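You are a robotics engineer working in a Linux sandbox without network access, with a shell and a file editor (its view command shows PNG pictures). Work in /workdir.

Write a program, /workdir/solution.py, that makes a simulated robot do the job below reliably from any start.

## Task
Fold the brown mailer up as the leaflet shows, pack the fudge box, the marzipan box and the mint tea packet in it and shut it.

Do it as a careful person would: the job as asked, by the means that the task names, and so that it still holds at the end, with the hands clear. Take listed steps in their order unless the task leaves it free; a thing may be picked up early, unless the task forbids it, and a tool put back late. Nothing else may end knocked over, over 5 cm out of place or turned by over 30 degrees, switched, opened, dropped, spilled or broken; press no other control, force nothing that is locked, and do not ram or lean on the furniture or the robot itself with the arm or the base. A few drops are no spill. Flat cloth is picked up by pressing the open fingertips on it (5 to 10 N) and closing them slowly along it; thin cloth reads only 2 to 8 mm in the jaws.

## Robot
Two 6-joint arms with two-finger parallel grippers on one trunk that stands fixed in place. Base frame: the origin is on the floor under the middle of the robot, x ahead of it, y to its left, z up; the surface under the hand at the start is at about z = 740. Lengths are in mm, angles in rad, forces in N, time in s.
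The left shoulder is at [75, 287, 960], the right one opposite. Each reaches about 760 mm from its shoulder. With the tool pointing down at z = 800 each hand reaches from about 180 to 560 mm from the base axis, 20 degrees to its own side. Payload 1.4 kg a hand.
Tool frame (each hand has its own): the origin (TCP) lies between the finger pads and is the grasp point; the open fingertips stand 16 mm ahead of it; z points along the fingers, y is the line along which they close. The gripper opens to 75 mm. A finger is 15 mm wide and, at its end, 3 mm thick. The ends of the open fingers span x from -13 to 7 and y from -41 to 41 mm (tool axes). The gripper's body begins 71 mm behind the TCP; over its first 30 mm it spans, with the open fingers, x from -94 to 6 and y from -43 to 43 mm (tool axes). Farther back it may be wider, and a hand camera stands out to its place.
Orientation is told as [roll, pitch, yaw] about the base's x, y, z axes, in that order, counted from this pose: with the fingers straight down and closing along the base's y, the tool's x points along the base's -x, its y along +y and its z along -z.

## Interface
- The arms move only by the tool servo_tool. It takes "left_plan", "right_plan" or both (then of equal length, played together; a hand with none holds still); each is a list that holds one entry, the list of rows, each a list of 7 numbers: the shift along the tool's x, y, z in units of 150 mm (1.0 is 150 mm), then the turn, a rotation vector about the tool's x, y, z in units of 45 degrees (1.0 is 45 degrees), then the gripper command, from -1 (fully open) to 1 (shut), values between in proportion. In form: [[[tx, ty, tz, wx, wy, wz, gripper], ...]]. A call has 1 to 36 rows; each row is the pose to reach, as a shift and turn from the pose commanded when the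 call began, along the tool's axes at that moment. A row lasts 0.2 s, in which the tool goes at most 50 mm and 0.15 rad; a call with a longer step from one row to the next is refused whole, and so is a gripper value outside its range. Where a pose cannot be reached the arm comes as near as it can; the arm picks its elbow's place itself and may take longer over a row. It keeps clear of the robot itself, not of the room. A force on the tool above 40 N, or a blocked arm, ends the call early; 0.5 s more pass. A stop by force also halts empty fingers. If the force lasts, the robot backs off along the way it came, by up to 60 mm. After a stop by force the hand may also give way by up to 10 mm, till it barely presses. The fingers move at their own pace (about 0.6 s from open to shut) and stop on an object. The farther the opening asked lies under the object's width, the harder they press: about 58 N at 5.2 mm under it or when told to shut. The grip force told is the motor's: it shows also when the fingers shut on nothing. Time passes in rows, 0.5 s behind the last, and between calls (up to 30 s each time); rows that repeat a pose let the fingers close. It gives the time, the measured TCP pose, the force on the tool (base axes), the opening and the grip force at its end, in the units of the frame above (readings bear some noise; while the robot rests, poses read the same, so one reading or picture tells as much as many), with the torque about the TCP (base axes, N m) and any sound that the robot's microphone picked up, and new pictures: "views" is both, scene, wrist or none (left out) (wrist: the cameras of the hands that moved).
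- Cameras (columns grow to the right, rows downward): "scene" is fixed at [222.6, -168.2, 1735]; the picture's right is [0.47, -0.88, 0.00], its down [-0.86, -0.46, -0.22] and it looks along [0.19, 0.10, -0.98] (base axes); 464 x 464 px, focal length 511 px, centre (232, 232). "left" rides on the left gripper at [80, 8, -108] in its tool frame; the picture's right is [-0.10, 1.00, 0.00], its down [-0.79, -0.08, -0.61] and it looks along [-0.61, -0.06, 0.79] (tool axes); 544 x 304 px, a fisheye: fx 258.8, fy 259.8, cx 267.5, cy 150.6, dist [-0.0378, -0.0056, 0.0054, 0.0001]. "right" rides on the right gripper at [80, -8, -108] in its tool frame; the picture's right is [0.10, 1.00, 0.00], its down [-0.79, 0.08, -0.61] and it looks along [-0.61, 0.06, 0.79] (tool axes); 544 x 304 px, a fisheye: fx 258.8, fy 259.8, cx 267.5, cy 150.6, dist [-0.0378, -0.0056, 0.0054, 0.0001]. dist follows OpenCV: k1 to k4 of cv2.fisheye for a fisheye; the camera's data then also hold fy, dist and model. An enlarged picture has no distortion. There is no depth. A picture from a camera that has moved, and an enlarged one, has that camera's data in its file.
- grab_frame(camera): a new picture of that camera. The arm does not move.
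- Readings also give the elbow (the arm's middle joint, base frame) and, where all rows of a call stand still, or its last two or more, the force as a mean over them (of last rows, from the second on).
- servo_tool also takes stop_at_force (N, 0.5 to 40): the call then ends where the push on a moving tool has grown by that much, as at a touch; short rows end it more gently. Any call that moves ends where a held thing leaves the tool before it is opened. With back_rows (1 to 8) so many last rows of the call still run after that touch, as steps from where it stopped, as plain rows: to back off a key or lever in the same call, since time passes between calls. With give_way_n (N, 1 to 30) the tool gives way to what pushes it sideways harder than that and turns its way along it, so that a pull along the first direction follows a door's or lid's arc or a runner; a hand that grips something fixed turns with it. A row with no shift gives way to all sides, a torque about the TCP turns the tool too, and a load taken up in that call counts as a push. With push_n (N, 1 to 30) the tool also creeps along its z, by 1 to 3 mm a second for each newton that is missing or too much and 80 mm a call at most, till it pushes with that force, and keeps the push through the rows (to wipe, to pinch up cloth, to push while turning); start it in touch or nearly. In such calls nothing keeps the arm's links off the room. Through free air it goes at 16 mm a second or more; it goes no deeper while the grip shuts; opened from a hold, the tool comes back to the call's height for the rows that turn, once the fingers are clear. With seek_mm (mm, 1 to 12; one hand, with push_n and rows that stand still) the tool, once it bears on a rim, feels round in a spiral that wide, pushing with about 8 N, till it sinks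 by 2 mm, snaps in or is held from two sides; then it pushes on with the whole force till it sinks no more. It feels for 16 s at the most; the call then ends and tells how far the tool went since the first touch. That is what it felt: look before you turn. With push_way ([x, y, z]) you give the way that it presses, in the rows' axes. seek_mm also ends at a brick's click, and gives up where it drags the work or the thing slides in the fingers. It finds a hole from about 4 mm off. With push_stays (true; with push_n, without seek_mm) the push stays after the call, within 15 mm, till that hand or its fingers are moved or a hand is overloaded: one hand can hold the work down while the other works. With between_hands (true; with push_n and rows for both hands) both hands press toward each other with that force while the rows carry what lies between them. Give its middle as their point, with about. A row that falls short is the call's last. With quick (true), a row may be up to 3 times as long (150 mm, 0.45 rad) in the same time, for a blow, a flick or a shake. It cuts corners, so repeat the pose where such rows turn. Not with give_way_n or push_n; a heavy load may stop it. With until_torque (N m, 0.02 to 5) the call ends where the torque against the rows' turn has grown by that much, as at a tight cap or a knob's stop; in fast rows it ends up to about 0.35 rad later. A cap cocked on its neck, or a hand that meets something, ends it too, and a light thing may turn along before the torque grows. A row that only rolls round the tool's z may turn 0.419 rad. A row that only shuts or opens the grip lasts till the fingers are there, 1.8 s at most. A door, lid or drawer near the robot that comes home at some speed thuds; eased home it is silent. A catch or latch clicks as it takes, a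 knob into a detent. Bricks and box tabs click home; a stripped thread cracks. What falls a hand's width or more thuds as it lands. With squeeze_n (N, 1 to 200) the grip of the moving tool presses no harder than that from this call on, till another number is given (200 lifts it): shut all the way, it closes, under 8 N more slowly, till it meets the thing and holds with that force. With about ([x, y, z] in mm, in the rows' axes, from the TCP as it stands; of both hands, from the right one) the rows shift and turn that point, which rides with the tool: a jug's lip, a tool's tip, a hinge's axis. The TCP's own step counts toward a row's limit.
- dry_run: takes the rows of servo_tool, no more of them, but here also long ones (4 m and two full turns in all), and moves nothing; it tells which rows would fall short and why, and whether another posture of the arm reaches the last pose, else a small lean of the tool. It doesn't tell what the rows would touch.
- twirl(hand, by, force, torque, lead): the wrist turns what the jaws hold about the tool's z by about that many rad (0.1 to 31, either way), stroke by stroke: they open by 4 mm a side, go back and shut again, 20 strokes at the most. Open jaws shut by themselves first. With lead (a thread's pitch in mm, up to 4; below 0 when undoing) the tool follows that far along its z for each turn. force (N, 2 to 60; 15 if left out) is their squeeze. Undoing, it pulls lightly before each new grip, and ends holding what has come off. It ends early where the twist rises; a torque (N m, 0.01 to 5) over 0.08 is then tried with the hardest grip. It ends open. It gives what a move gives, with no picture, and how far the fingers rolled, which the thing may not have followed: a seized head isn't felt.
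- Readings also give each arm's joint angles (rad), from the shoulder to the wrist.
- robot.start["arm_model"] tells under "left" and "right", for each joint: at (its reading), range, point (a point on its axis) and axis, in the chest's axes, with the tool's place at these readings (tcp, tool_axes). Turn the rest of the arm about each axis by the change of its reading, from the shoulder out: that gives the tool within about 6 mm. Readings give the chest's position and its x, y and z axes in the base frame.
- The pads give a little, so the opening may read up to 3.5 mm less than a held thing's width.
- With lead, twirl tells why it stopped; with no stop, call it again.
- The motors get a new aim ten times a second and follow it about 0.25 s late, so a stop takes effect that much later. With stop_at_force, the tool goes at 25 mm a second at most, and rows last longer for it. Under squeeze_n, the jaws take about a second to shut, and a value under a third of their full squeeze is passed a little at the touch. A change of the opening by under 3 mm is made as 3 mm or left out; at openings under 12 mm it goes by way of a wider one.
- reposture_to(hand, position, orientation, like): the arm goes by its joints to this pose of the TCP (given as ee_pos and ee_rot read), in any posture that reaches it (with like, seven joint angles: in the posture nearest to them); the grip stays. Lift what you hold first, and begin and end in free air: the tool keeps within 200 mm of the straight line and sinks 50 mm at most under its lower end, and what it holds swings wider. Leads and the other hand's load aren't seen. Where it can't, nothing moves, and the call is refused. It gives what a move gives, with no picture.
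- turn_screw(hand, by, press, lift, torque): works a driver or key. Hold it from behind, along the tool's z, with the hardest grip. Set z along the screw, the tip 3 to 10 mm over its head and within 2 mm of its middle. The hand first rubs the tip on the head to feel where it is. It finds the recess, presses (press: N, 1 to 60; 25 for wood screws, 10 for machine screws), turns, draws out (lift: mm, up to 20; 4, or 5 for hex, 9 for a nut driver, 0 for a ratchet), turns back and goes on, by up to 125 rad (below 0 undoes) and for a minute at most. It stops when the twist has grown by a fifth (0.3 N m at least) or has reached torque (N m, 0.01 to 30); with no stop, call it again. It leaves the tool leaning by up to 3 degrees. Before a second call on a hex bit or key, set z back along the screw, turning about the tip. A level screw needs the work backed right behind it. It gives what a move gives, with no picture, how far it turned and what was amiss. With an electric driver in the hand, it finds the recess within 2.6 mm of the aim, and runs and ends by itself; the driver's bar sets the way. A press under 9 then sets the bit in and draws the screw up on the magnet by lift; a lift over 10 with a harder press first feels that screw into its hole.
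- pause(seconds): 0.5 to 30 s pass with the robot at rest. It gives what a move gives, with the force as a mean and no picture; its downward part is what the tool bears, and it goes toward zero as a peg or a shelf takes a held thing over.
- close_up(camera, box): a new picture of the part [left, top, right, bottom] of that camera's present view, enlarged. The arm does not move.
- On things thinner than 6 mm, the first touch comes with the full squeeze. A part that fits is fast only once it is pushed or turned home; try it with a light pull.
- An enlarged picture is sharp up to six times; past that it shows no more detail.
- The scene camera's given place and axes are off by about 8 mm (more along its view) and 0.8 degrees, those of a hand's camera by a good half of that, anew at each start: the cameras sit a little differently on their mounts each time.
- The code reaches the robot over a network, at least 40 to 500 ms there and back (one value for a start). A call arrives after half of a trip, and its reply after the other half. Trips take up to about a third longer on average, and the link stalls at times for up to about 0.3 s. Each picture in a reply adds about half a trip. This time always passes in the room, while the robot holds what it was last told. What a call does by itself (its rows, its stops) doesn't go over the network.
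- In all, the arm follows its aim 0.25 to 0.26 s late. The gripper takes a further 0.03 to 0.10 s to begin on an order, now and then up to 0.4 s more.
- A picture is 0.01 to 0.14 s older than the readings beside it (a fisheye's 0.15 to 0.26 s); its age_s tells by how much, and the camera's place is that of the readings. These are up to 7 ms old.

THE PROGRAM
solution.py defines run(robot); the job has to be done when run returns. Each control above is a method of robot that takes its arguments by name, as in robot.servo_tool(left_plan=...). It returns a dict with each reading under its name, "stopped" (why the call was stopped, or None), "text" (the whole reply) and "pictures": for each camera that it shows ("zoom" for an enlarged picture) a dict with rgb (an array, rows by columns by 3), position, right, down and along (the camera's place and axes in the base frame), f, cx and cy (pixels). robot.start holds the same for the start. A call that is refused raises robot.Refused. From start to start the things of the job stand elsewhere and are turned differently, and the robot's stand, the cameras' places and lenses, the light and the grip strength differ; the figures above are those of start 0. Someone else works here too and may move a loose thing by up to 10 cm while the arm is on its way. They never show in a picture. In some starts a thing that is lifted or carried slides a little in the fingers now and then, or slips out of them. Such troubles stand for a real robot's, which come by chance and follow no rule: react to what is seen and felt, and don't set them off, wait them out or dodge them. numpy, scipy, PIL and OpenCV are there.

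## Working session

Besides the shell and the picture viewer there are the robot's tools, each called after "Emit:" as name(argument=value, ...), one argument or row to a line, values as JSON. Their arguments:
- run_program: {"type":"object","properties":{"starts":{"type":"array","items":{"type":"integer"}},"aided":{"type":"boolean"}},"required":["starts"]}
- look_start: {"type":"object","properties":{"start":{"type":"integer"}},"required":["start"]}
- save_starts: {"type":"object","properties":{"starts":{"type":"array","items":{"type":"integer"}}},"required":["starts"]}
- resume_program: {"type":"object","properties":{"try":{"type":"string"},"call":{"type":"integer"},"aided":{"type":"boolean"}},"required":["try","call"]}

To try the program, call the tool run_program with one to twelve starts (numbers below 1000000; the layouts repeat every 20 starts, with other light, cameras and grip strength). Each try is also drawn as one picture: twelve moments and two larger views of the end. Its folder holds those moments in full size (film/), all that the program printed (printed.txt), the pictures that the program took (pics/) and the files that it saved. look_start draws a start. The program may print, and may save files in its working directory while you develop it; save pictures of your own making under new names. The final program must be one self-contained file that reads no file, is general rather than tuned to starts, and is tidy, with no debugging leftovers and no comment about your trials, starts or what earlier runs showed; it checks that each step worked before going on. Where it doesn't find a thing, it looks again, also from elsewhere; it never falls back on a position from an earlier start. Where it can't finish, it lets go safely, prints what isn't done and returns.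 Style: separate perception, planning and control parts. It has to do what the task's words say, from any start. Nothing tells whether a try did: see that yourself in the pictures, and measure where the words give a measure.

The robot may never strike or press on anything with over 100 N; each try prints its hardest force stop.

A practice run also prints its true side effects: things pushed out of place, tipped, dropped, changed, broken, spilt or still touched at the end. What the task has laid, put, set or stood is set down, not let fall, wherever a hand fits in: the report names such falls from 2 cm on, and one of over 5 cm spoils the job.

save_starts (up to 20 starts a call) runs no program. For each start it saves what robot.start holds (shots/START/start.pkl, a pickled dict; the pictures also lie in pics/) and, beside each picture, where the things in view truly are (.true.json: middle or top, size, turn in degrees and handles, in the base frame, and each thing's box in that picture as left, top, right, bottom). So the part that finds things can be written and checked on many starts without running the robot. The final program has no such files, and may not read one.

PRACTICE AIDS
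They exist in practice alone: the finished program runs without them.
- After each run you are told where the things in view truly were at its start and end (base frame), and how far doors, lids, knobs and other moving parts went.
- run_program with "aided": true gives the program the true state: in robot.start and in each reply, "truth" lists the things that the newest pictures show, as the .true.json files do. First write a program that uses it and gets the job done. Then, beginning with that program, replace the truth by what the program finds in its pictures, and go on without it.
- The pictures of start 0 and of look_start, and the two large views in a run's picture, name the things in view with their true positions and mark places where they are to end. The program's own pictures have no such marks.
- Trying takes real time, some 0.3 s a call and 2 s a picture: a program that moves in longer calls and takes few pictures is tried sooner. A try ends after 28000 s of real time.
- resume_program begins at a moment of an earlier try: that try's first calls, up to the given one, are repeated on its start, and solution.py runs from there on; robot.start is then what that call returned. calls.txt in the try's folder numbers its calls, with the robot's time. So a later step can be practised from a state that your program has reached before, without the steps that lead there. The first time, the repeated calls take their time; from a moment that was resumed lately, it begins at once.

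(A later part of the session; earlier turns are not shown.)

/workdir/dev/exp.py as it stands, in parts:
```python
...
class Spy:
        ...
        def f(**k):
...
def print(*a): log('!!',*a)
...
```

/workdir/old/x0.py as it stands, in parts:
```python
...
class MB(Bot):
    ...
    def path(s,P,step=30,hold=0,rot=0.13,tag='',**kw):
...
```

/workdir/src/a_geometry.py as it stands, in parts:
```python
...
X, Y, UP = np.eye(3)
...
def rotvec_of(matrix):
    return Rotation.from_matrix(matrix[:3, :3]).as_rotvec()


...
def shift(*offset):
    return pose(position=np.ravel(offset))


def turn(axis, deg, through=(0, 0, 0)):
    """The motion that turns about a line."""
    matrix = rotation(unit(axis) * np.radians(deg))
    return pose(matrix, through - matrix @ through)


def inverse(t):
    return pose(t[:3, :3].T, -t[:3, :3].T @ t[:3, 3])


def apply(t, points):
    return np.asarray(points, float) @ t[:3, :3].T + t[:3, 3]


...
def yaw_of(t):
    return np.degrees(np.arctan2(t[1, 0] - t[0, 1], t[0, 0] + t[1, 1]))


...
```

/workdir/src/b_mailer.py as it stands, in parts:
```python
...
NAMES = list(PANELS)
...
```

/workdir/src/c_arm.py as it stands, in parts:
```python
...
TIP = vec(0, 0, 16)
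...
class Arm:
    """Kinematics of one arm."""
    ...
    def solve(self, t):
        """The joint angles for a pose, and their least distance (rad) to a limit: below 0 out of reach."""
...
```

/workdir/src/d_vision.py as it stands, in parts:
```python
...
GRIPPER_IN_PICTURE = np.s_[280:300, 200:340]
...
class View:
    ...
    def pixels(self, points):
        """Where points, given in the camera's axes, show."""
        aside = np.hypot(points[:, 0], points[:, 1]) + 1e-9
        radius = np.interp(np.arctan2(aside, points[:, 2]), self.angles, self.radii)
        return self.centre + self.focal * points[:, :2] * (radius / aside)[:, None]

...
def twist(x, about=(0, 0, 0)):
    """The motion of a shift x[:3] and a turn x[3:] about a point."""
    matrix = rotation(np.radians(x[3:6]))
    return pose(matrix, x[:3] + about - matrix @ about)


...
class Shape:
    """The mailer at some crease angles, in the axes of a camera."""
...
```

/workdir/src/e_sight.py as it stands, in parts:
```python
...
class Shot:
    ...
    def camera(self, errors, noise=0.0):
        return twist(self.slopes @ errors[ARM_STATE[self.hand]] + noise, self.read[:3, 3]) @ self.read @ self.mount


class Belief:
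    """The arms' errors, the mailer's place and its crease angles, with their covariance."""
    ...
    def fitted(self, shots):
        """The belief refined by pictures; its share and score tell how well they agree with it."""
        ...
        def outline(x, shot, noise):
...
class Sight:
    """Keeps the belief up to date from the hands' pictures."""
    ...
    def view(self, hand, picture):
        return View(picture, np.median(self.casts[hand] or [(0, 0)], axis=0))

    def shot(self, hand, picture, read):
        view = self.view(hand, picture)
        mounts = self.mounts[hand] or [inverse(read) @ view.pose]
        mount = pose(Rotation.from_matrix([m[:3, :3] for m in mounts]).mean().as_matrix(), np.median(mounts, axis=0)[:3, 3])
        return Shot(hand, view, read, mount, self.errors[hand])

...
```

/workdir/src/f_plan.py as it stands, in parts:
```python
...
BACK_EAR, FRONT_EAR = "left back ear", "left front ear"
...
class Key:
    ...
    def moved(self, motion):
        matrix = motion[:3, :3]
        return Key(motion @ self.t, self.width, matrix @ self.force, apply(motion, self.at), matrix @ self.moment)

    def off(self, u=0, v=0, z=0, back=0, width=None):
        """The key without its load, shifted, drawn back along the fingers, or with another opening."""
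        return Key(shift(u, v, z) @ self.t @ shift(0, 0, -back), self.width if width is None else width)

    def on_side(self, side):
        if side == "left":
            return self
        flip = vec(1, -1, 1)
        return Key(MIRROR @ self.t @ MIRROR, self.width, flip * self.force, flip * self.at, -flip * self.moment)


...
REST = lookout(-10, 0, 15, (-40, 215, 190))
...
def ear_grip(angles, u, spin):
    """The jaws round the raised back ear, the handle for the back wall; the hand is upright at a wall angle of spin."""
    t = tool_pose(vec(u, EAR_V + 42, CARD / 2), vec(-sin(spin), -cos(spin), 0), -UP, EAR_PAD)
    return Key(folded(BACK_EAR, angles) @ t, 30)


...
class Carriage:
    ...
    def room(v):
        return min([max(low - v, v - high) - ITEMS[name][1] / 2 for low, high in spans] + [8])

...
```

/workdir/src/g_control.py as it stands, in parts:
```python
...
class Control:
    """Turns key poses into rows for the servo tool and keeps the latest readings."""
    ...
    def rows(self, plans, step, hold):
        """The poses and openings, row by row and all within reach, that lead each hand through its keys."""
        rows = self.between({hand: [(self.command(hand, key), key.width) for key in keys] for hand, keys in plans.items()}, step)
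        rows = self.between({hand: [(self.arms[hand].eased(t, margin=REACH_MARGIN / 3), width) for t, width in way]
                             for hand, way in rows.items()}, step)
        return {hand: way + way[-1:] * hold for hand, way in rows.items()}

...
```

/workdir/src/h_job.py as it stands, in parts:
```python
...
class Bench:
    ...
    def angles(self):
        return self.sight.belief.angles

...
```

```bash
cd /workdir && cat src/d_vision.py
```

```text
# ---------------------------------------------------------------- perception: pictures

CARD_TINT = vec(0.24, 0.37)
GRIPPER_IN_PICTURE = np.s_[280:300, 200:340]
COARSE = 4


def ramp(values, zero, one):
    return np.clip((values - zero) / (one - zero), 0, 1)


def tints(rgb):
    """Log ratios red to green and green to blue, and the log brightness."""
    logs = np.log(cv2.GaussianBlur(rgb.astype(np.float32), (0, 0), 0.7) + 4)
    return logs[..., 0] - logs[..., 1], logs[..., 1] - logs[..., 2], logs.max(2)


def colour_cast(rgb):
    """How far the card in a picture is off its usual tint; None if little card shows."""
    red, yellow, light = tints(rgb)
    card = (red > 0.13) & (red < 0.42) & (yellow > 0.27) & (yellow < 0.65) & (light > np.log(90))
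    return vec(np.median(red[card]), np.median(yellow[card])) - CARD_TINT if card.mean() > 0.03 else None


class View:
    """A hand's picture, its camera, and how much each pixel looks like card, like a hand or like an item."""

    def __init__(self, picture, cast):
        axes = np.column_stack([picture["right"], picture["down"], picture["along"]])
        self.pose = pose(Rotation.from_matrix(axes).as_matrix(), picture["position"])
        self.focal, self.centre = vec(picture["f"], picture["fy"]), vec(picture["cx"], picture["cy"])
        self.angles = np.linspace(0, 1.45, 300)
        self.radii = self.angles * np.polyval([*picture["dist"][::-1], 1], self.angles ** 2)
        self.rgb = picture["rgb"]
        red, yellow, self.light = tints(self.rgb)
        self.red, self.yellow = red, yellow = red - float(cast[0]), yellow - float(cast[1])
        brown, off_brown = 0.53 * red + 0.85 * yellow, 0.85 * red - 0.53 * yellow
        over_hand = self.light - float(np.median(self.light[GRIPPER_IN_PICTURE]))
        self.card = ramp(brown - 0.14 * ramp(over_hand, 0.7, 0.2), 0.27, 0.38) * ramp(abs(off_brown + 0.01), 0.17, 0.08)
        self.items = {"fudge box": ramp(yellow, 0.7, 0.9) * ramp(off_brown, -0.12, -0.22) * ramp(red, -0.1, 0),
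                      "marzipan box": ramp(red, 0.35, 0.55) * ramp(off_brown, 0.17, 0.3),
                      "mint tea packet": ramp(0.7 * yellow - 0.7 * red, 0.42, 0.58) * ramp(red, -0.15, -0.27)}
        coloured = np.maximum.reduce(list(self.items.values()))
        self.dark = ramp(over_hand + 0.35 * ramp(off_brown, -0.08, -0.16), 0.85, 0.65) * (1 - np.maximum(self.card, coloured))
        self.cover = np.maximum(self.dark, coloured)
        self.size = vec(*self.light.shape[::-1])
        self.evidence = cv2.resize(self.card - np.clip(1 - self.card - self.cover, 0, 1), None, fx=1 / COARSE,
                                   fy=1 / COARSE, interpolation=cv2.INTER_AREA)

    def pixels(self, points):
        """Where points, given in the camera's axes, show."""
        aside = np.hypot(points[:, 0], points[:, 1]) + 1e-9
        radius = np.interp(np.arctan2(aside, points[:, 2]), self.angles, self.radii)
        return self.centre + self.focal * points[:, :2] * (radius / aside)[:, None]

    def rays(self, pixels):
        """The directions, in the camera's axes, in which pixels look."""
        flat = (pixels - self.centre) / self.focal
        radius = np.hypot(flat[:, 0], flat[:, 1]) + 1e-9
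        angle = np.interp(radius, self.radii, self.angles)
        return np.column_stack([flat * (np.sin(angle) / radius)[:, None], np.cos(angle)])

    def shows(self, pixels):
        in_circle = np.hypot(*((pixels - self.centre) / self.focal).T) < 1.02
        return in_circle & (pixels > 2).all(1) & (pixels < self.size - 3).all(1)

    def profiles(self, layer, pixels, normals, steps):
        """A layer's values along each normal, averaged a little across it."""
        along = pixels[:, None] + normals[:, None] * steps[:, None]
        sideways = (normals[:, ::-1] * (1.5, -1.5))[:, None]
        return np.mean([cv2.remap(layer, (along + k * sideways).astype(np.float32), None, cv2.INTER_LINEAR,
                                  borderMode=cv2.BORDER_REPLICATE) for k in (-1, 0, 1)], axis=0)

    def plain_patches(self):
        """Numbers the stretches of the picture that show no edge, no card and no hand; the rest is 0."""
        slopes = [cv2.Sobel(cv2.GaussianBlur(layer, (0, 0), 1.2), cv2.CV_32F, *way, scale=1 / 8)
                  for layer in (self.light, self.red, self.yellow) for way in ((1, 0), (0, 1))]
        plain = (np.linalg.norm(slopes, axis=0) < 0.03) & (self.card < 0.3) & (self.dark < 0.5)
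        return ndimage.label(ndimage.minimum_filter(plain, 3))[0]

    def card_within(self, polygons):
        """How much more card than ground shows within polygons, given in the camera's axes."""
        mask = np.zeros(self.evidence.shape, np.uint8)
        corners = ((self.pixels(np.vstack(polygons)) + 0.5) / COARSE - 0.5) * 16
        for polygon in np.split(corners.astype(np.int32), np.cumsum([len(p) for p in polygons])[:-1]):
            cv2.fillPoly(mask, [polygon], 1, shift=4)
        return float((mask * self.evidence).sum())


# ---------------------------------------------------------------- perception: fitting outlines to pictures

def twist(x, about=(0, 0, 0)):
    """The motion of a shift x[:3] and a turn x[3:] about a point."""
    matrix = rotation(np.radians(x[3:6]))
    return pose(matrix, x[:3] + about - matrix @ about)


def rigid_slopes(points, outward, frame):
    """How far points go outward for each unit of a twist in a frame's own axes."""
    matrix = frame[:3, :3]
    return np.hstack([outward @ matrix, np.radians(np.cross(points - frame[:3, 3], outward) @ matrix)])


class Outline:
    """Points of a model's outline in a camera's axes, and how they go outward with each parameter."""

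    def __init__(self, points, outward, slopes, lengths, before_itself=None):
        self.points, self.outward, self.slopes, self.lengths = points, outward, slopes, lengths
        self.before_itself = np.zeros(len(points), bool) if before_itself is None else before_itself


class Looks:
    """What tells a thing in a view: its own pixels, those that may hide it, and the layers that change at its edge."""

    def __init__(self, view, own, cover, layers):
        self.view, self.own, self.cover, self.layers = view, own, cover, layers

    def edges(self, pixels, normals, before_itself, spreads):
        """The likeliest offset of the edge along each normal, its clearness (0 to 1), and whether it is covered."""
        reach = int(min(45, 3 * spreads.max() + 3))
        steps = np.arange(-reach - 7.0, reach + 8)
        own, cover, light = (self.view.profiles(layer, pixels, normals, steps)
                             for layer in (self.own, self.cover, self.view.light))

        def mean(values, first, last):
            return sum(values[:, 7 + k:8 + k + 2 * reach] for k in range(first, last + 1)) / (last + 1 - first)

        ground = np.clip(1 - own - cover, 0, 1)
        to_ground = (0.5 * (mean(ground, 1, 1) - mean(ground, -1, -1) + mean(ground, 1, 3) - mean(ground, -3, -1))
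                     * ramp(mean(own, -7, -2), 0.15, 0.6))
        to_itself = (np.tanh(abs(mean(light, 1, 2) - mean(light, -2, -1)) / 0.25)
                     * ramp(mean(own, -7, -1), 0.3, 0.7) * ramp(mean(own, 2, 6), 0.5, 0.9))
        strength = np.where(before_itself[:, None], to_itself, to_ground)
        offsets = steps[7:-7]
        peaks = (strength >= np.roll(strength, 1, 1)) & (strength >= np.roll(strength, -1, 1))
        best = (peaks * strength / (1 + (offsets / (1.5 * spreads[:, None])) ** 2)).argmax(1)
        found = offsets[best] + ~before_itself * self.halfway(pixels + normals * offsets[best][:, None], normals)
        covered = np.maximum(mean(cover, -6, -3), mean(cover, 2, 5))[:, reach] > 0.5
        return found, ramp(strength[np.arange(len(best)), best], 0.15, 0.6), covered

    def halfway(self, pixels, normals):
        """How far along each normal the colour is half way from the inner to the outer one."""
        colours = np.dstack([self.view.profiles(layer, pixels, normals, np.arange(-5.0, 6)) for layer in self.layers])
        inner = colours[:, :3].mean(1)
        change = colours[:, -3:].mean(1) - inner
        part = np.einsum("nkc,nc->nk", colours[:, 2:-2] - inner[:, None], change)
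        return np.clip(3.5 - np.clip(part / ((change ** 2).sum(1)[:, None] + 1e-4), 0, 1).sum(1), -1.5, 1.5)

    def match(self, outline, prior):
        """Pairs an outline with edges. For each point: offset, spread, clearness, worth, whether seen, and slopes."""
        pixels = self.view.pixels(outline.points)
        normals = (self.view.pixels(outline.points + 0.1 * outline.outward) - pixels) * 10
        scale = np.linalg.norm(normals, axis=1)
        slopes = outline.slopes * scale[:, None]
        spreads = np.hypot(np.sqrt(((slopes @ prior) * slopes).sum(1)), 1 + 0.3 * scale)
        offsets, clear, covered = self.edges(pixels, normals / scale[:, None], outline.before_itself, spreads)
        worth = np.minimum(1, scale * outline.lengths / 10) * np.where(outline.before_itself, 0.4, 1)
        return offsets, spreads, clear, worth, ~covered, slopes


class Fit:
    """The parameters that lay a model's outlines on the edges in pictures, near a Gaussian prior about zero."""

    def __init__(self, all_looks, model, prior, rounds=8):
        firmness = np.linalg.inv(prior)
        self.x, self.covariance, self.share, self.support, self.against = np.zeros(len(prior)), prior, 0.0, 0.0, 0.0
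        for index in range(rounds):
            self.outlines = model(self.x)
            matches = [looks.match(outline, prior * 0.27 ** index)
                       for looks, outline in zip(all_looks, self.outlines) if len(outline.points)]
            if not matches:
                return
            offsets, spreads, clear, worth, seen, slopes = (np.concatenate(values) for values in zip(*matches))
            step = np.zeros(len(prior))
            for _ in range(3):
                weights = worth * clear / (1 + ((offsets - slopes @ step) / spreads) ** 2) ** 2 / (1.5 * spreads) ** 2
                normal = slopes.T * weights @ slopes + firmness
                step = np.linalg.solve(normal, slopes.T * weights @ offsets - firmness @ self.x)
            self.x = self.x + step
        self.covariance = np.linalg.inv(normal)
        self.worth, self.agrees = worth * seen, (clear > 0.3) & (abs(offsets - slopes @ step) < 1.5 * spreads)
        self.support, self.against = self.worth @ self.agrees, self.worth @ ~self.agrees
        self.share = self.support / (self.support + self.against + 1)


def polyline(corners, spacing):
    """Points along a line through corners, and its direction at each."""
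    points, directions = [], []
    for a, b in zip(corners, corners[1:]):
        count = max(1, round(np.linalg.norm(b - a) / spacing))
        points += [a + (b - a) * (k + 0.5) / count for k in range(count)]
        directions += [unit(b - a)] * count
    return np.array(points), np.array(directions)


def across(points, directions):
    """Unit vectors at right angles to lines and to the rays that see them, and how unshortened the lines show."""
    normals = np.cross(directions, points / np.linalg.norm(points, axis=1)[:, None])
    extent = np.linalg.norm(normals, axis=1) + 1e-9
    return normals / extent[:, None], extent


FINGER_OUTLINE = np.array([(6, 18.5, -36), (6, 14.8, -27), (6, 10.3, -17), (6, 6, -3), (6, 2.9, 16.3), (6, 0, 16.2),
                           (-5.5, 0, 16), (-21.8, 0, -4.5), (-34, 0, -25)])


def find_mount(view, tool, width):
    """Where the camera truly sits in the tool's axes, told by the outline of the open fingers; None if unclear."""
    nominal = inverse(view.pose) @ tool
    sides = [(s, *polyline((FINGER_OUTLINE + width / 2 * Y) * (1, s, 1), 1.5)) for s in (1, -1)]
    places = np.vstack([points for _, points, _ in sides])
    directions = np.vstack([s * along for s, _, along in sides])

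    def model(x):
        frame = nominal @ twist(x)
        points = apply(frame, places)
        outward, extent = across(points, directions @ frame[:3, :3].T)
        return [Outline(points, -outward, rigid_slopes(points, -outward, frame), 4 * extent)]

    fit = Fit([Looks(view, view.dark, 0 * view.dark, [view.light])], model, np.diag(vec(5, 5, 5, 0.4, 0.4, 0.4) ** 2), 9)
    return inverse(nominal @ twist(fit.x)) if fit.share > 0.92 else None


# ---------------------------------------------------------------- perception: how the mailer looks

def panel_rim():
    """Points along the panels' rims: panel, place, direction, and whether the rim is a crease there."""
    rim = []
    for index, (name, panel) in enumerate(PANELS.items()):
        hinges = [p for n, p in PANELS.items() if p.parent and name in (n, p.parent)]
        corners = [vec(*corner, CARD / 2) for corner in (*panel.outline, panel.outline[0])]
        for point, direction in zip(*polyline(corners, 5)):
            crease = any(abs((point - p.crease) @ p.outward) + abs(direction @ p.outward) < 0.1 for p in hinges)
            rim.append((index, *point, *direction, crease))
    rim = np.array(rim)
    return rim[:, 0].astype(int), rim[:, 1:4], rim[:, 4:7], rim[:, 7] > 0


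def panel_faces():
    """The planes that bound each panel, outward normal first."""
    faces = []
    for panel in PANELS.values():
        hull = cv2.convexHull(panel.outline.astype(np.float32))[:, 0].astype(float)
        normals = [unit((b[1] - a[1], a[0] - b[0], 0)) for a, b in zip(hull, np.roll(hull, -1, 0))]
        faces.append(np.array([(0, 0, 1, -CARD), (0, 0, -1, 0)] + [(*n, -n[:2] @ a) for n, a in zip(normals, hull)]))
    return faces


def lineage(name):
    return [name] + lineage(PANELS[name].parent) if name else []


RIM_PANEL, RIM_PLACE, RIM_DIRECTION, RIM_IS_CREASE = panel_rim()
FACES = panel_faces()
FIRST_FACE = np.cumsum([0] + [len(faces) for faces in FACES[:-1]])
MOVED_BY = np.array([[crease in lineage(name) for crease in NAMES] for name in NAMES])


class Shape:
    """The mailer at some crease angles, in the axes of a camera."""

    def __init__(self, place, angles):
        self.place, frames = place, {None: place}
        for (name, panel), angle in zip(PANELS.items(), angles):
            frames[name] = frames[panel.parent] @ turn(panel.axis, angle, panel.crease)
        self.frames = np.array([frames[name] for name in NAMES])
        self.rim = np.einsum("nij,nj->ni", self.frames[RIM_PANEL, :3, :3], RIM_PLACE) + self.frames[RIM_PANEL, :3, 3]

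    def polygons(self):
        return [self.rim[RIM_PANEL == index][::2] for index in range(len(NAMES))]

    def depths(self, points):
        """How far the ray towards each point goes to each panel; infinite where it misses."""
        faces = np.vstack([faces @ inverse(frame) for faces, frame in zip(FACES, self.frames)]).astype(np.float32)
        slope = faces[:, :3] @ (points.T / np.linalg.norm(points, axis=1)).astype(np.float32) + np.float32(1e-9)
        reach = -faces[:, 3:] / slope
        enter = np.maximum.reduceat(np.where(slope < 0, reach, 0), FIRST_FACE)
        leave = np.minimum.reduceat(np.where(slope > 0, reach, np.inf), FIRST_FACE)
        return np.where(enter < leave, enter, np.inf)

    def outline(self, view):
        """Where card ends in the picture; the parameters are the place's twist and the crease angles."""
        matrices, ranges = self.frames[RIM_PANEL, :3, :3], np.linalg.norm(self.rim, axis=1)
        along = np.einsum("nij,nj->ni", matrices, RIM_DIRECTION)
        outward, extent = across(self.rim, along)
        outward *= np.sign((outward * np.cross(along, matrices[:, :, 2])).sum(1))[:, None]
        half = np.where(RIM_IS_CREASE, 1, abs((outward * matrices[:, :, 2]).sum(1))) * CARD / 2
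        shown = np.flatnonzero(view.shows(view.pixels(self.rim)) & (extent > 0.3) & (ranges > 30))
        rim = self.rim + outward * half[:, None]
        beside = rim + outward * (1.0 + ranges / 200)[:, None]
        behind, before = np.split(self.depths(np.vstack([beside[shown], self.rim[shown]])) - np.tile(ranges[shown], 2), 2, 1)
        before[RIM_PANEL[shown], np.arange(len(shown))] = np.inf
        clear = (before.min(0) > -5) & (behind.min(0) > 9)
        rim, outward, panels, extent = (values[shown[clear]] for values in (rim, outward, RIM_PANEL, extent))
        pivots = np.array([apply(frame, panel.crease) for frame, panel in zip(self.frames, PANELS.values())])
        axes = np.array([frame[:3, :3] @ panel.axis for frame, panel in zip(self.frames, PANELS.values())])
        swings = np.einsum("nkj,kj->nk", np.cross(rim[:, None] - pivots, outward[:, None]), axes)
        slopes = np.hstack([rigid_slopes(rim, outward, self.place), np.radians(swings) * MOVED_BY[panels]])
        return Outline(rim, outward, slopes, 5 * extent, np.isfinite(behind.min(0)[clear]))
```

```bash
cd /workdir && cat tmp/v.py; ls runs/133_start1/pics | grep png | tr '\n' ' '; sed -n 72,78p runs/133_start1/calls.txt
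```

```text
import sys,glob,pickle,numpy as np,cv2
# v.py [run] cams scale cols idx...   (film = last film frame)
a=sys.argv[1:]; d=sorted(glob.glob('/workdir/runs/'+(a[0] if a[0]!='-' else '')+'*'))[-1]; sc=float(a[2]); cols=int(a[3])
ims=[]
for c in a[1].split(','):
    fs=sorted(glob.glob(d+'/film/*.png')) if c=='film' else sorted(glob.glob(d+'/pics/*_'+c+'.png'))
    for i in (a[4:] or ['-1']):
        if -len(fs)<=int(i)<len(fs):
            im=cv2.imread(fs[int(i)]); im=im[:,120:520] if c=='film' else im
            cv2.putText(im,fs[int(i)].split('/')[-1][:-4],(3,14),0,.5,(0,255,255)); ims.append(cv2.resize(im,None,fx=sc,fy=sc,interpolation=cv2.INTER_AREA if sc<1 else cv2.INTER_CUBIC))
rows=[ims[i:i+cols] for i in range(0,len(ims),cols)]
W=max(sum(i.shape[1] for i in r) for r in rows); out=[]
for r in rows:
    H=max(i.shape[0] for i in r); o=np.zeros((H,W,3),np.uint8); x=0
    for i in r: o[:i.shape[0],x:x+i.shape[1]]=i; x+=i.shape[1]
    out.append(o)
cv2.imwrite('/workdir/tmp/a.png',np.vstack(out))
000_left.png 000_right.png 000_scene.png 001_left.png 001_right.png 002_left.png 002_right.png 004_left.png 004_right.png 005_left.png 005_right.png 007_left.png 007_right.png 009_left.png 009_right.png 010_left.png 021_left.png 021_right.png 032_left.png 032_right.png 033_right.png 039_left.png 048_left.png 048_right.png 050_right.png 056_left.png 063_left.png 063_right.png 065_left.png 070_right.png 079_left.png 079_right.png 081_left.png 086_right.png 093_left.png 093_right.png 094_left.png 099_right.png 103_left.png 103_right.png 104_left.png 104_right.png 107_left.png 112_right.png 116_left.png 116_right.png 117_left.png 122_right.png 125_left.png 125_right.png 126_left.png 131_right.png 134_left.png 134_right.png 136_left.png 140_right.png 144_left.png 144_right.png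 72 219.1 s servo_tool
73 221.0 s servo_tool
74 223.7 s servo_tool
75 226.4 s servo_tool
76 229.0 s servo_tool
77 232.8 s servo_tool
78 241.0 s servo_tool
```

```bash
cd /workdir && python3 - <<'E'
import cv2,numpy as np
ims=[cv2.imread(f'runs/133_start1/pics/{n}.png') for n in ('099_right','112_right','122_right','131_right')]
cv2.imwrite('tmp/a.png',np.vstack([np.hstack(ims[:2]),np.hstack(ims[2:])]))
E
```

```text
(no output)
```

View /workdir/tmp/a.png

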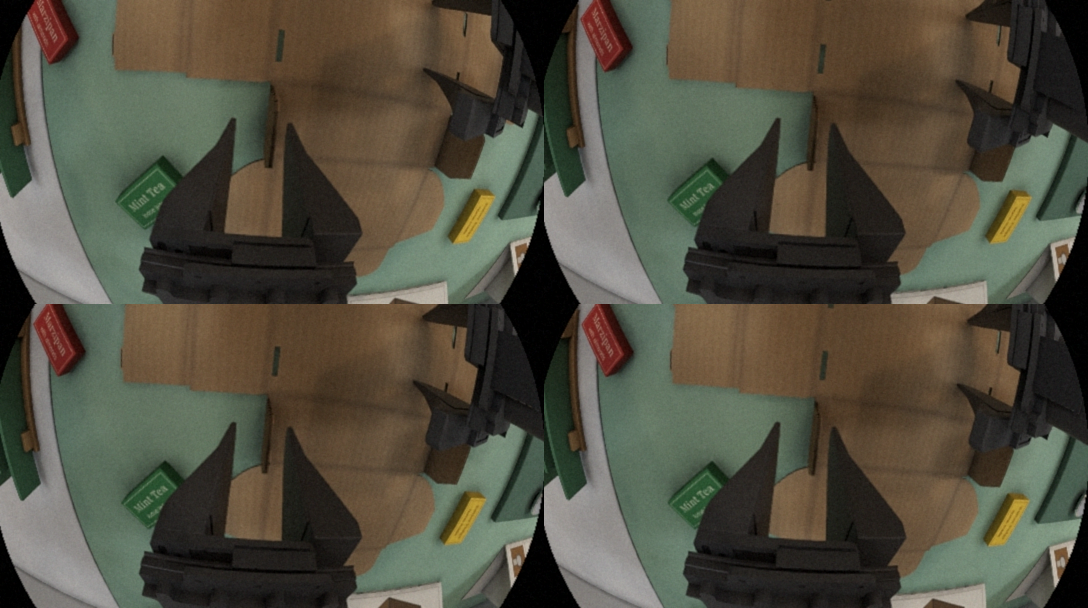

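```bash
cd /workdir && cat src/e_sight.py | sed -n 95,292p; cat dev/replay.py dev/lib.py | head -60; ls tmp/*.py | tr '\n' ' '
```

```text
PICTURE_DOUBT = vec(0.8, 0.8, 0.5, 0.25, 0.25, 0.25)
ARM_STATE = {"left": np.s_[0:13], "right": np.s_[13:26]}
BOX_STATE, ANGLE_STATE = np.s_[26:32], np.s_[32:49]
STATES = 49
GOOD_SHARE, SURE_SHARE = 0.7, 0.85


class ArmError:
    """How a hand truly lies off its reading: joint offsets, joints that sag under its weight, and a shift."""

    def __init__(self, arm, hand):
        self.arm, self.values = arm, ARM_SAG
        self.middle = self.joint_slopes(pose(FINGERS_DOWN, (360, 80 * SIDE[hand], 800)))[:3]

    def joint_slopes(self, t):
        """The tool's twist about its TCP for each joint parameter."""
        _, points, axes = self.arm.forward(self.arm.solve(t)[0])
        levers = np.cross(axes, apply(t, (-20, 0, -110)) - points) @ -UP / 100
        turns = np.hstack([np.eye(6), np.diag(levers)[:, 1:5]])
        return np.vstack([np.radians(np.cross(axes, t[:3, 3] - points)).T, axes.T]) @ turns

    def slopes(self, t):
        slopes = self.joint_slopes(t)
        slopes[:3] -= self.middle
        return np.hstack([slopes, np.eye(6, 3)])

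    def true_pose(self, read):
        return twist(self.slopes(read) @ self.values, read[:3, 3]) @ read

    def read_pose(self, true):
        read = true
        for _ in range(2):
            read = read @ inverse(self.true_pose(read)) @ true
        return read


class Shot:
    """A hand's picture, with the pose that the hand read and its camera's place on it."""

    def __init__(self, hand, view, read, mount, error):
        self.hand, self.view, self.read, self.mount = hand, view, read, mount
        self.slopes = error.slopes(read)
        self.looks = Looks(view, view.card, view.cover, [view.red, view.yellow])

    def camera(self, errors, noise=0.0):
        return twist(self.slopes @ errors[ARM_STATE[self.hand]] + noise, self.read[:3, 3]) @ self.read @ self.mount


class Belief:
    """The arms' errors, the mailer's place and its crease angles, with their covariance."""

    def __init__(self, errors, box, angles, covariance):
        self.errors, self.box, self.angles, self.covariance = errors, box, angles, covariance
        self.share = self.support = self.against = self.score = 0.0

    @staticmethod
    def at_start(box):
        doubts = np.r_[ARM_DOUBT, ARM_DOUBT, 1, 1, 0.3, 0.15, 0.15, 1, np.full(len(NAMES), 0.2)]
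        return Belief(np.r_[ARM_SAG, ARM_SAG], box, dict.fromkeys(NAMES, 0.0), np.diag(doubts ** 2))

    def assuming(self, angles=(), doubt=8.0, box=None, slide=0.0):
        """The belief after a change: some creases at new angles, and the mailer moved, give or take a slide."""
        added = np.zeros(STATES)
        added[BOX_STATE] = vec(1, 1, 0, 0, 0, 0.4) * slide
        added[ANGLE_STATE] = [doubt * (name in angles and (name != "base" or angles[name] > 0)) for name in NAMES]
        return Belief(self.errors, self.box if box is None else box, {**self.angles, **dict(angles)},
                      self.covariance + np.diag(added ** 2))

    def knowing(self, angles):
        """The belief with some creases at angles that are beyond doubt."""
        free = np.ones(STATES)
        free[ANGLE_STATE] = [name not in angles for name in NAMES]
        covariance = self.covariance * np.outer(free, free) + np.diag(1 - free) * 0.2
        return Belief(self.errors, self.box, {**self.angles, **angles}, covariance)

    def rocked(self):
        """The belief that the mailer has rocked from its base onto its back wall, or the other way."""
        return self.assuming({"base": 0 if self.angles["base"] > 5 else self.angles["back"], "back": self.angles["back"]})

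    def doubt(self, crease):
        return np.sqrt(np.diag(self.covariance)[ANGLE_STATE][NAMES.index(crease)])

    def overlap(self, shots):
        """A function that tells, for a pose of the mailer, how well its silhouette covers the card in the pictures."""
        polygons = Shape(np.eye(4), [self.angles[name] for name in NAMES]).polygons()
        cameras = [(shot.view, inverse(shot.camera(self.errors))) for shot in shots]
        return lambda box: sum(view.card_within([apply(eye @ box, p) for p in polygons]) for view, eye in cameras)

    def searched(self, shots, step=48.0):
        """The belief with the mailer slid, in ever smaller steps, to where its silhouette fits best."""
        overlap = self.overlap(shots)
        best = overlap(self.box), self.box
        while step > 2:
            moves = [shift(s * step * way) for way in (X, Y) for s in (1, -1)] + [turn(UP, s * step / 3) for s in (1, -1)]
            tried = max(((overlap(best[1] @ move), best[1] @ move) for move in moves), key=lambda pair: pair[0])
            best, step = (tried, step) if tried[0] > best[0] else (best, step / 2)
        return self.assuming(box=best[1], slide=8)

    def fitted(self, shots):
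        """The belief refined by pictures; its share and score tell how well they agree with it."""
        angles = np.array([self.angles[name] for name in NAMES])
        noises = [np.s_[STATES + 6 * k:STATES + 6 * k + 6] for k in range(len(shots))]

        def outline(x, shot, noise):
            eye = inverse(shot.camera(self.errors + x[:BOX_STATE.start], x[noise]))
            found = Shape(eye @ self.box @ twist(x[BOX_STATE]), angles + x[ANGLE_STATE]).outline(shot.view)
            by_hand = -rigid_slopes(found.points, found.outward, eye @ shift(shot.read[:3, 3]))
            slopes = np.zeros((len(by_hand), len(x)))
            slopes[:, BOX_STATE.start:STATES], slopes[:, noise] = found.slopes, by_hand
            slopes[:, ARM_STATE[shot.hand]] = by_hand @ shot.slopes
            found.slopes = slopes
            return found

        prior = np.diag(np.r_[np.zeros(STATES), np.tile(PICTURE_DOUBT, len(shots)) ** 2])
        prior[:STATES, :STATES] = self.covariance
        fit = Fit([shot.looks for shot in shots], lambda x: [outline(x, *pair) for pair in zip(shots, noises)], prior)
        after = Belief(self.errors + fit.x[:BOX_STATE.start], self.box @ twist(fit.x[BOX_STATE]),
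                       dict(zip(NAMES, angles + fit.x[ANGLE_STATE])), fit.covariance[:STATES, :STATES])
        after.share, after.support, after.against, after.fit = fit.share, fit.support, fit.against, fit
        after.score = fit.support - fit.against + after.overlap(shots)(after.box) / 8
        return after


class Sight:
    """Keeps the belief up to date from the hands' pictures."""

    def __init__(self, errors):
        self.errors, self.belief, self.ground, self.items = errors, None, None, {}
        self.casts, self.mounts = {hand: [] for hand in SIDE}, {hand: [] for hand in SIDE}

    def learn_camera(self, hand, picture, read, width):
        """Notes a camera's colour cast and its place on the hand."""
        cast = colour_cast(picture["rgb"])
        self.casts[hand] += [] if cast is None else [cast]
        mount = find_mount(self.view(hand, picture), read, width)
        self.mounts[hand] += [] if mount is None else [mount]

    def view(self, hand, picture):
        return View(picture, np.median(self.casts[hand] or [(0, 0)], axis=0))

    def shot(self, hand, picture, read):
        view = self.view(hand, picture)
        mounts = self.mounts[hand] or [inverse(read) @ view.pose]
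        mount = pose(Rotation.from_matrix([m[:3, :3] for m in mounts]).mean().as_matrix(), np.median(mounts, axis=0)[:3, 3])
        return Shot(hand, view, read, mount, self.errors[hand])

    def adopt(self, belief):
        self.belief = belief
        for hand, error in self.errors.items():
            error.values = belief.errors[ARM_STATE[hand]]

    def find_blank(self, shots):
        """Looks for the flat blank anywhere before the robot; tells whether it was found."""
        guesses = [Belief.at_start(on_table(360, 0, yaw)).searched(shots, 96) for yaw in (-40, 0, 40)]
        best = max((guess.assuming(slide=15).fitted(shots) for guess in guesses), key=lambda belief: belief.score)
        if best.share > GOOD_SHARE and best.support > 40:
            self.adopt(best)
        return self.belief is best

    def refine(self, shots, prior):
        """Adopts the fit of a belief to pictures if they agree with it, and returns the fit."""
        fitted = prior.fitted(shots)
        if fitted.share > GOOD_SHARE:
            self.adopt(fitted)
        return fitted

    def ranked(self, shots, priors):
        """The fits of rival beliefs, the best first; the mailer is sought farther off if none fits well."""
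        fits = [prior.fitted(shots) for prior in priors]
        if max(fit.share for fit in fits) < SURE_SHARE:
            priors = priors + [prior.rocked() for prior in priors if 10 < prior.angles["back"] < 70]
            fits += [prior.searched(shots).fitted(shots) for prior in priors]
        return sorted(fits, key=lambda fit: -fit.score)

    def map_ground(self, shots):
        blank = Shape(self.belief.box, np.zeros(len(NAMES))).polygons()
        self.ground = Ground(blank, [(shot.view, shot.camera(self.belief.errors)) for shot in shots])

    def spot_items(self, shots, names, floor=TABLE_Z):
        """Notes where the named items show in the pictures; tells whether all of them did."""
        complete = True
        for name in names:
            found = [find_item(name, shot.view, shot.camera(self.belief.errors), floor) for shot in shots]
            if any(found):
                self.items[name] = max(filter(None, found), key=lambda pair: pair[0])[1]
            complete &= any(found)
        return complete

    def span_in_tray(self, name, shot):
        """How far across the tray an item reaches that lies in it; None if it is not seen to lie there."""
        eye = inverse(self.belief.box) @ shot.camera(self.belief.errors)
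        mask = cv2.morphologyEx((shot.view.items[name] > 0.5).astype(np.uint8), cv2.MORPH_OPEN, np.ones((3, 3), np.uint8))
        rays = shot.view.rays(np.argwhere(mask)[:, ::-1].astype(float)) @ eye[:3, :3].T
        spots = eye[:3, 3] + rays * (CARD + ITEMS[name][2] - eye[2, 3]) / rays[:, 2:]
        inside, about = ((abs(spots[:, :2]) < (BASE_U + margin, BASE_V + margin)).all(1) for margin in (0, 40))
        if inside.sum() > max(300, 0.9 * about.sum()):
            return tuple(np.percentile(spots[inside, 1], (1, 99)))
        return None
from lib import *
import json
def picture(f):
    p={k:(np.array(v) if isinstance(v,list) else v) for k,v in json.load(open(f[:-4]+'.json')).items()}; p['rgb']=cv2.imread(f)[...,::-1].copy(); return p
def cam(p): return pose(Rotation.from_matrix(np.column_stack([p['right'],p['down'],p['along']])).as_matrix(),p['position'])
def calibrated(run):
    d=glob.glob('/workdir/runs/'+run+'*')[0]; D=pickle.load(open(d+'/data3.pkl','rb')); st=pickle.load(open(d+'/state3.pkl','rb'))[0]
    class R: start=D['start']
    c=Control(R); S=Sight(c.errors); S.casts,S.mounts=D['casts'],D['mounts']; S.adopt(Belief(*st['belief'])); S.items=st['items']; shots=[]
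    for h in SIDE:
        ps=[picture(f) for f in sorted(glob.glob(d+'/pics/*_%s.png'%h))[:7]]; m=inverse(c.measured(h))@cam(ps[0])
        shots+=[S.shot(h,p,cam(p)@inverse(m)) for p in ps]
    return c,S,shots,d
import sys,glob,pickle,os
for f in sorted(glob.glob('/workdir/src/*.py')): exec(compile(open(f).read(),f,'exec'),globals())
np.set_printoptions(precision=2,suppress=True,linewidth=200)
START=pickle.load(open('/workdir/shots/5/start.pkl','rb'))
ARMS={h:Arm(START,h) for h in SIDE}
def margin(h,keys,box,side=None):
    m=9
    for k in keys:
        k=k.on_side(side or h).moved(box); a=ARMS[h]
        m=min(m,a.solve(k.t)[1],a.solve(a.loaded(k.t,k.force,k.at,k.moment))[1])
        P=apply(k.t,hand_corners(k.width)); pts=a.forward(a.solve(k.t)[0])[1]
        P=np.vstack([P,pts[3:5]]); r=np.r_[np.zeros(len(P)-2),59,49]
        g=np.hypot(np.maximum(P[:,0]-TRUNK_FRONT,0),np.maximum(P[:,2]-TRUNK_TOP,0))-r
        if g.min()<5: m=min(m,-0.99)
    return m
def rmap(jobs,xs=range(280,401,20),ys=(-60,0,60,120),rs=(-20,0,20)):
    print('x\\y,rot',*['%d,%d'%(y,r) for r in rs for y in ys])
    for x in xs: print(x,*[('| ' if y==ys[0] else '')+'%3d'%np.clip(100*min(margin(j[0],j[1],on_table(x,y,r),*j[2:]) for j in jobs),-99,99) for r in rs for y in ys])
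def low(keys): return [int(apply(k.t,hand_corners(k.width))[hand_corners(0)[:,2]<10,2].min()) for k in keys]
def box_cloud(lo,hi):
    g=np.stack(np.meshgrid(*[np.linspace(a,b,int((b-a)/6)+2) for a,b in zip(lo,hi)]),-1).reshape(-1,3)
    return g[((g==lo)|(g==hi)).any(1)]
BODY=np.vstack([box_cloud((-100,-45,-110),(6,45,-71)),box_cloud((70,-28,-142),(100,28,-108)),box_cloud((-80,-35,-200),(-8,35,-110))])
def clear(k,ang,lim=12):
    P=apply(k.t,np.vstack([finger_cloud(k.width),BODY])); o={'table':P[:,2].min()}
    for n in PANELS:
        Q=apply(inverse(folded(n,ang)),P); o[n]=np.hypot(np.maximum(-inside(n,Q),0),np.maximum(abs(Q[:,2]-1.5)-1.5,0)).min()
    return {n.replace('left ','L').replace('right ','R'):int(d) for n,d in o.items() if d<lim}
from scipy.spatial import cKDTree
def gap(k1,k2):
    P,Q=[apply(k.t,np.vstack([finger_cloud(k.width),BODY])) for k in (k1,k2)]
    return int(cKDTree(P).query(Q)[0].min())
def hand_corners(width):
    """Corners of the fingers, the gripper's body and its camera, in the tool's axes."""
    finger = [(-6, 0, 16), (6, 0, 16), (-6, 3, 16), (6, 3, 16), (-30, 10, -17), (6, 10, -17),
              (-55, 19, -38), (-95, 24, -57), (6, 24, -60)]
    fingers = [(x, s * (width / 2 + y), z) for x, y, z in finger for s in (1, -1)]
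    body = [(x, y, z) for x in (-100, 6) for y in (-45, 45) for z in (-71, -110)]
    camera = [(x, y, z) for x in (70, 100) for y in (-28, 28) for z in (-108, -142)]
    return np.array(fingers + body + camera, float)
tmp/aim.py tmp/c1.py tmp/c2.py tmp/c3.py tmp/col.py tmp/crop.py tmp/e1_steps.py tmp/ed.py tmp/f1.py tmp/fing.py tmp/fitbody.py tmp/fitcol.py tmp/fl.py tmp/kp.py tmp/l2.py tmp/l3.py tmp/lay.py tmp/mont.py tmp/p.py tmp/p1.py tmp/prepcol.py tmp/r1.py tmp/r2.py tmp/r3.py tmp/r4.py tmp/r5.py tmp/rect.py tmp/s1.py tmp/show.py tmp/t.py tmp/t1.py tmp/t2.py tmp/t3.py tmp/t4.py tmp/t5.py tmp/t6.py tmp/t7.py tmp/t8.py tmp/t9.py tmp/tab.py tmp/tab2.py tmp/tops.py tmp/v.py 
```

```bash
cd /workdir && cat > tmp/g1.py <<'E'
import sys; sys.path.insert(0,'/workdir/dev')
from lib import *
def load(run):
    d=sorted(glob.glob('/workdir/runs/'+run+'*'))[0]; D=pickle.load(open(d+'/data3.pkl','rb'))
    class R: start=D['start']
    c=Control(R); S=Sight(c.errors); S.casts,S.mounts=D['casts'],D['mounts']
    return D,S
def shots_of(S,rec):
    out=[]
    for raw in rec['shots']:
        h,p,png,read=raw; out.append(S.shot(h,{**p,'rgb':cv2.imdecode(png,1)},read))
    return out
def draw(shots,b,layer=None):
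    ims=[]
    for sh in shots:
        v=sh.view; im=v.rgb[...,::-1].copy() if layer is None else (255*np.dstack([v.dark,np.maximum.reduce(list(v.items.values())),v.card])).astype(np.uint8)
        o=Shape(inverse(sh.camera(b.errors))@b.box,[b.angles[n] for n in NAMES]).outline(v)
        for p,bi in zip(v.pixels(o.points),o.before_itself): cv2.circle(im,tuple(int(x) for x in p),1,(255,255,0) if bi else (255,255,255),-1)
        ims.append(im)
    return np.hstack(ims)
if __name__=='__main__':
    D,S=load(sys.argv[1]); rows=[]
    recs=[r for r in D['data'] if r['stage']==int(sys.argv[2]) and r['kind']==sys.argv[3]]
    for i in sys.argv[4:]:
        r=recs[int(i)]; sh=shots_of(S,r); p=Belief(*r['priors'][0]); f=p.fitted(sh); print(f.share,f.support,f.against,(f.box-p.box)[:3,3],np.median(S.casts[sh[0].hand],0),np.exp(np.median(sh[0].view.light[GRIPPER_IN_PICTURE])))
        rows.append(np.hstack([draw(sh[:1],p),draw(sh[:1],f,1)]))
    cv2.imwrite('/workdir/tmp/a.png',np.vstack(rows))
E
python3 tmp/g1.py 133_start1/ 4 glance 1 0 2>&1 | tail -5 || true; python3 tmp/g1.py 133_start1 4 glance 1 0
```

```text
        ~~~~^^^^^^^^^^^^^
  File "/workdir/tmp/g1.py", line 4, in load
    d=sorted(glob.glob('/workdir/runs/'+run+'*'))[0]; D=pickle.load(open(d+'/data3.pkl','rb'))
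                                                                    ~~~~^^^^^^^^^^^^^^^^^^^^^
NotADirectoryError: [Errno 20] Not a directory: '/workdir/runs/133_start1/calls.txt/data3.pkl'
0.0 0.0 63.67672376679801 [-0.01 -0.    0.  ] [-0.01 -0.04] 34.334034
0.9778021739440921 60.32796370254918 0.3695506926259721 [-0.87 -1.59 -0.  ] [-0.02 -0.06] 37.515278
```

View /workdir/tmp/a.png

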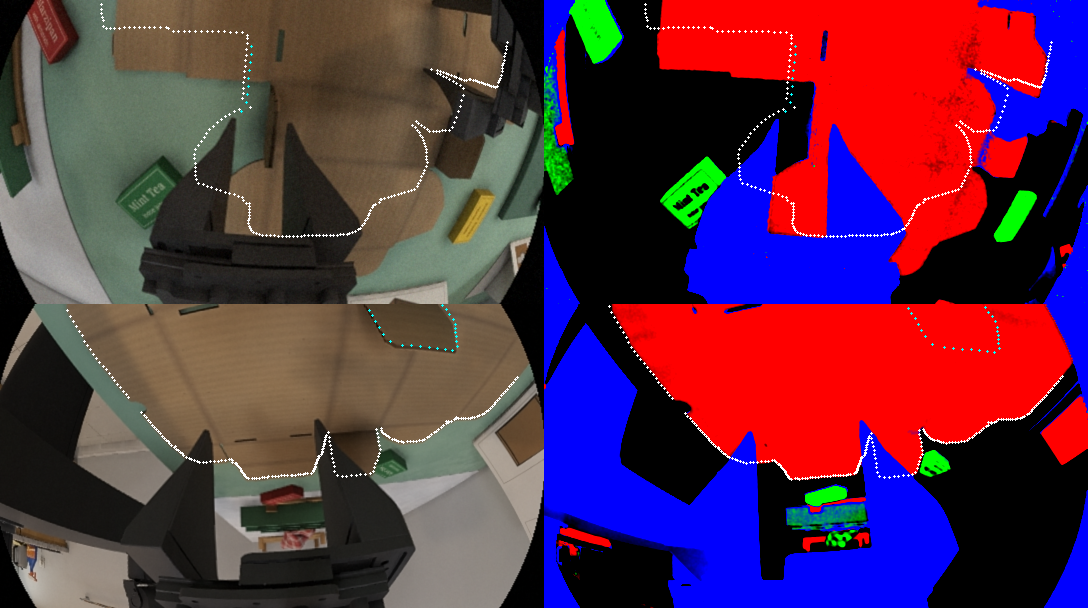

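```bash
cd /workdir && cat runs/133_start1/pics/099_right.json | tr -d '\n ' | cut -c1-600; echo; cat > tmp/g2.py <<'E'
from g1 import *
D,S=load('133_start1')
recs=[r for r in D['data'] if r['stage']==4 and r['kind']=='glance']
A=Arm(D['start'],'right')
print(np.degrees(A.range).T)
for r in recs[1::2]:
    sh=shots_of(S,r)[0]; p=Belief(*r['priors'][0]); print('q',np.degrees(A.solve(sh.read)[0]),'room %.2f'%A.room(sh.read),r['shots'][0][1].get('age_s'))
fr=shift(p.box[:3,3])@turn(UP,yaw_of(p.box)); print(fr[:3,3])
k=ear_grip({'back':0,BACK_EAR:90},84,12)
for kk in (REST,k.off(back=50,z=65),k.off(back=50),k):
    t=kk.on_side('right').moved(fr).t; print(np.degrees(A.solve(t)[0]),A.room(t),apply(inverse(fr)@t,TIP))
E
cd tmp && python3 g2.py
```

```text
{"position":[381.7,-52.2,939.9],"right":[-0.1345,0.988,0.0755],"down":[0.7964,0.0624,0.6015],"along":[0.5897,0.141,-0.7953],"f":258.8,"cx":267.5,"cy":150.6,"fy":259.8,"dist":[-0.0378,-0.0056,0.0054,0.0001],"model":"fisheye","age_s":0.201}

[[-148.  -88.    2.  -88.    2. -118.]
 [ 173.  118.  175.   88.  178.  118.]]
q [29.79 65.91 37.35 75.75 85.66 27.74] room 0.04 0.201
q [30.48 63.39 42.35 77.11 85.81 28.85] room 0.06 0.213
q [30.96 62.76 45.05 75.95 85.83 29.46] room 0.08 0.202
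q [30.87 62.87 43.37 77.31 85.91 29.21] room 0.07 0.225
q [30.91 64.99 39.53 76.29 85.64 29.76] room 0.05 0.204
[351.05  45.42 740.01]
[ 17.45   9.79 106.26  59.82  75.56   6.15] 0.4918191378853509 [ -40.   -210.86  174.55]
[ 29.43  72.11  13.76 104.79  84.47  27.09] -0.2930185592414365 [ 88.2  -89.8  147.48]
[29.43 78.75 13.76 98.15 84.47 27.09] -0.1771979323437507 [ 88.2  -89.8   82.48]
[29.96 83.85 13.76 93.   84.37 27.61] -0.08722553312138914 [ 77.8  -89.8   33.57]
```

```bash
cd /workdir/tmp && cat > g2.py <<'E'
from g1 import *
from scipy.optimize import minimize
D,S=load('133_start1')
recs=[r for r in D['data'] if r['stage']==4 and r['kind']=='glance']
A=Arm(D['start'],'right')
import e1x
E
cat > g2.py <<'E'
from g1 import *
D,S=load('133_start1')
recs=[r for r in D['data'] if r['stage']==4 and r['kind']=='glance']
A=Arm(D['start'],'right')
for r in recs[1::2]:
    sh=shots_of(S,r)[0]; p=Belief(*r['priors'][0]); read=sh.read.copy(); best=None
    for dx in (-30,0,30):
      for a in (-8,0,8):
        for b in (-6,0,6):
          sh.read=shift(dx,0,0)@turn(Y,a,read[:3,3])@turn(X,b,read[:3,3])@read
          globals()['PICTURE_DOUBT'][:]=(12,12,12,3,3,3)
          f=p.fitted([sh])
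          if best is None or f.score>best[0].score: best=(f,sh.read.copy())
    f,rd=best; t=twist(f.fit.x[49:55],rd[:3,3])@rd
    print('%.2f'%f.share,'read',read[:3,3].round(),'pic',t[:3,3].round(),np.degrees(rotvec_of(t@inverse(read))).round(1),'q',np.degrees(A.solve(read)[0]).round(),np.degrees(A.solve(t)[0]).round())
E
python3 g2.py; sed -n 72,76p ../runs/133_start1/calls.txt; grep -n "^#22[0-9]" ../runs/133_start1/log.txt | head
```

```text
0.85 read [459. -34. 831.] pic [431. -48. 815.] [-4.4  5.5 -0.6] q [30. 66. 37. 76. 86. 28.] [30. 65. 44. 77. 87. 29.]
0.98 read [438. -39. 833.] pic [420. -48. 823.] [-1.6  1.7 -0.6] q [30. 63. 42. 77. 86. 29.] [31. 60. 52. 73. 86. 30.]
0.98 read [431. -38. 828.] pic [423. -46. 822.] [0.1 1.8 0.2] q [31. 63. 45. 76. 86. 29.] [30. 61. 49. 75. 85. 29.]
0.98 read [433. -39. 834.] pic [422. -46. 826.] [-0.5  2.3  0.2] q [31. 63. 43. 77. 86. 29.] [30. 62. 48. 76. 85. 29.]
0.98 read [446. -29. 831.] pic [424. -41. 815.] [-2.2  3.4 -0.6] q [31. 65. 40. 76. 86. 30.] [31. 62. 50. 73. 86. 30.]
72 219.1 s servo_tool
73 221.0 s servo_tool
74 223.7 s servo_tool
75 226.4 s servo_tool
76 229.0 s servo_tool
95:#221.0 L[-7. 43.  5.] F[-3.  3. 22.] w59    
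96:#223.7 R[109. -79.  76.] F[-11.  -6.  -2.] w30    
99:#226.4 L[-12.  83.  56.] F[ 2. -2. -2.] w75   M[352.  34.]2 
100:#229.0 R[147. -71. 136.] F[ 4.  2. -5.] w54    
```

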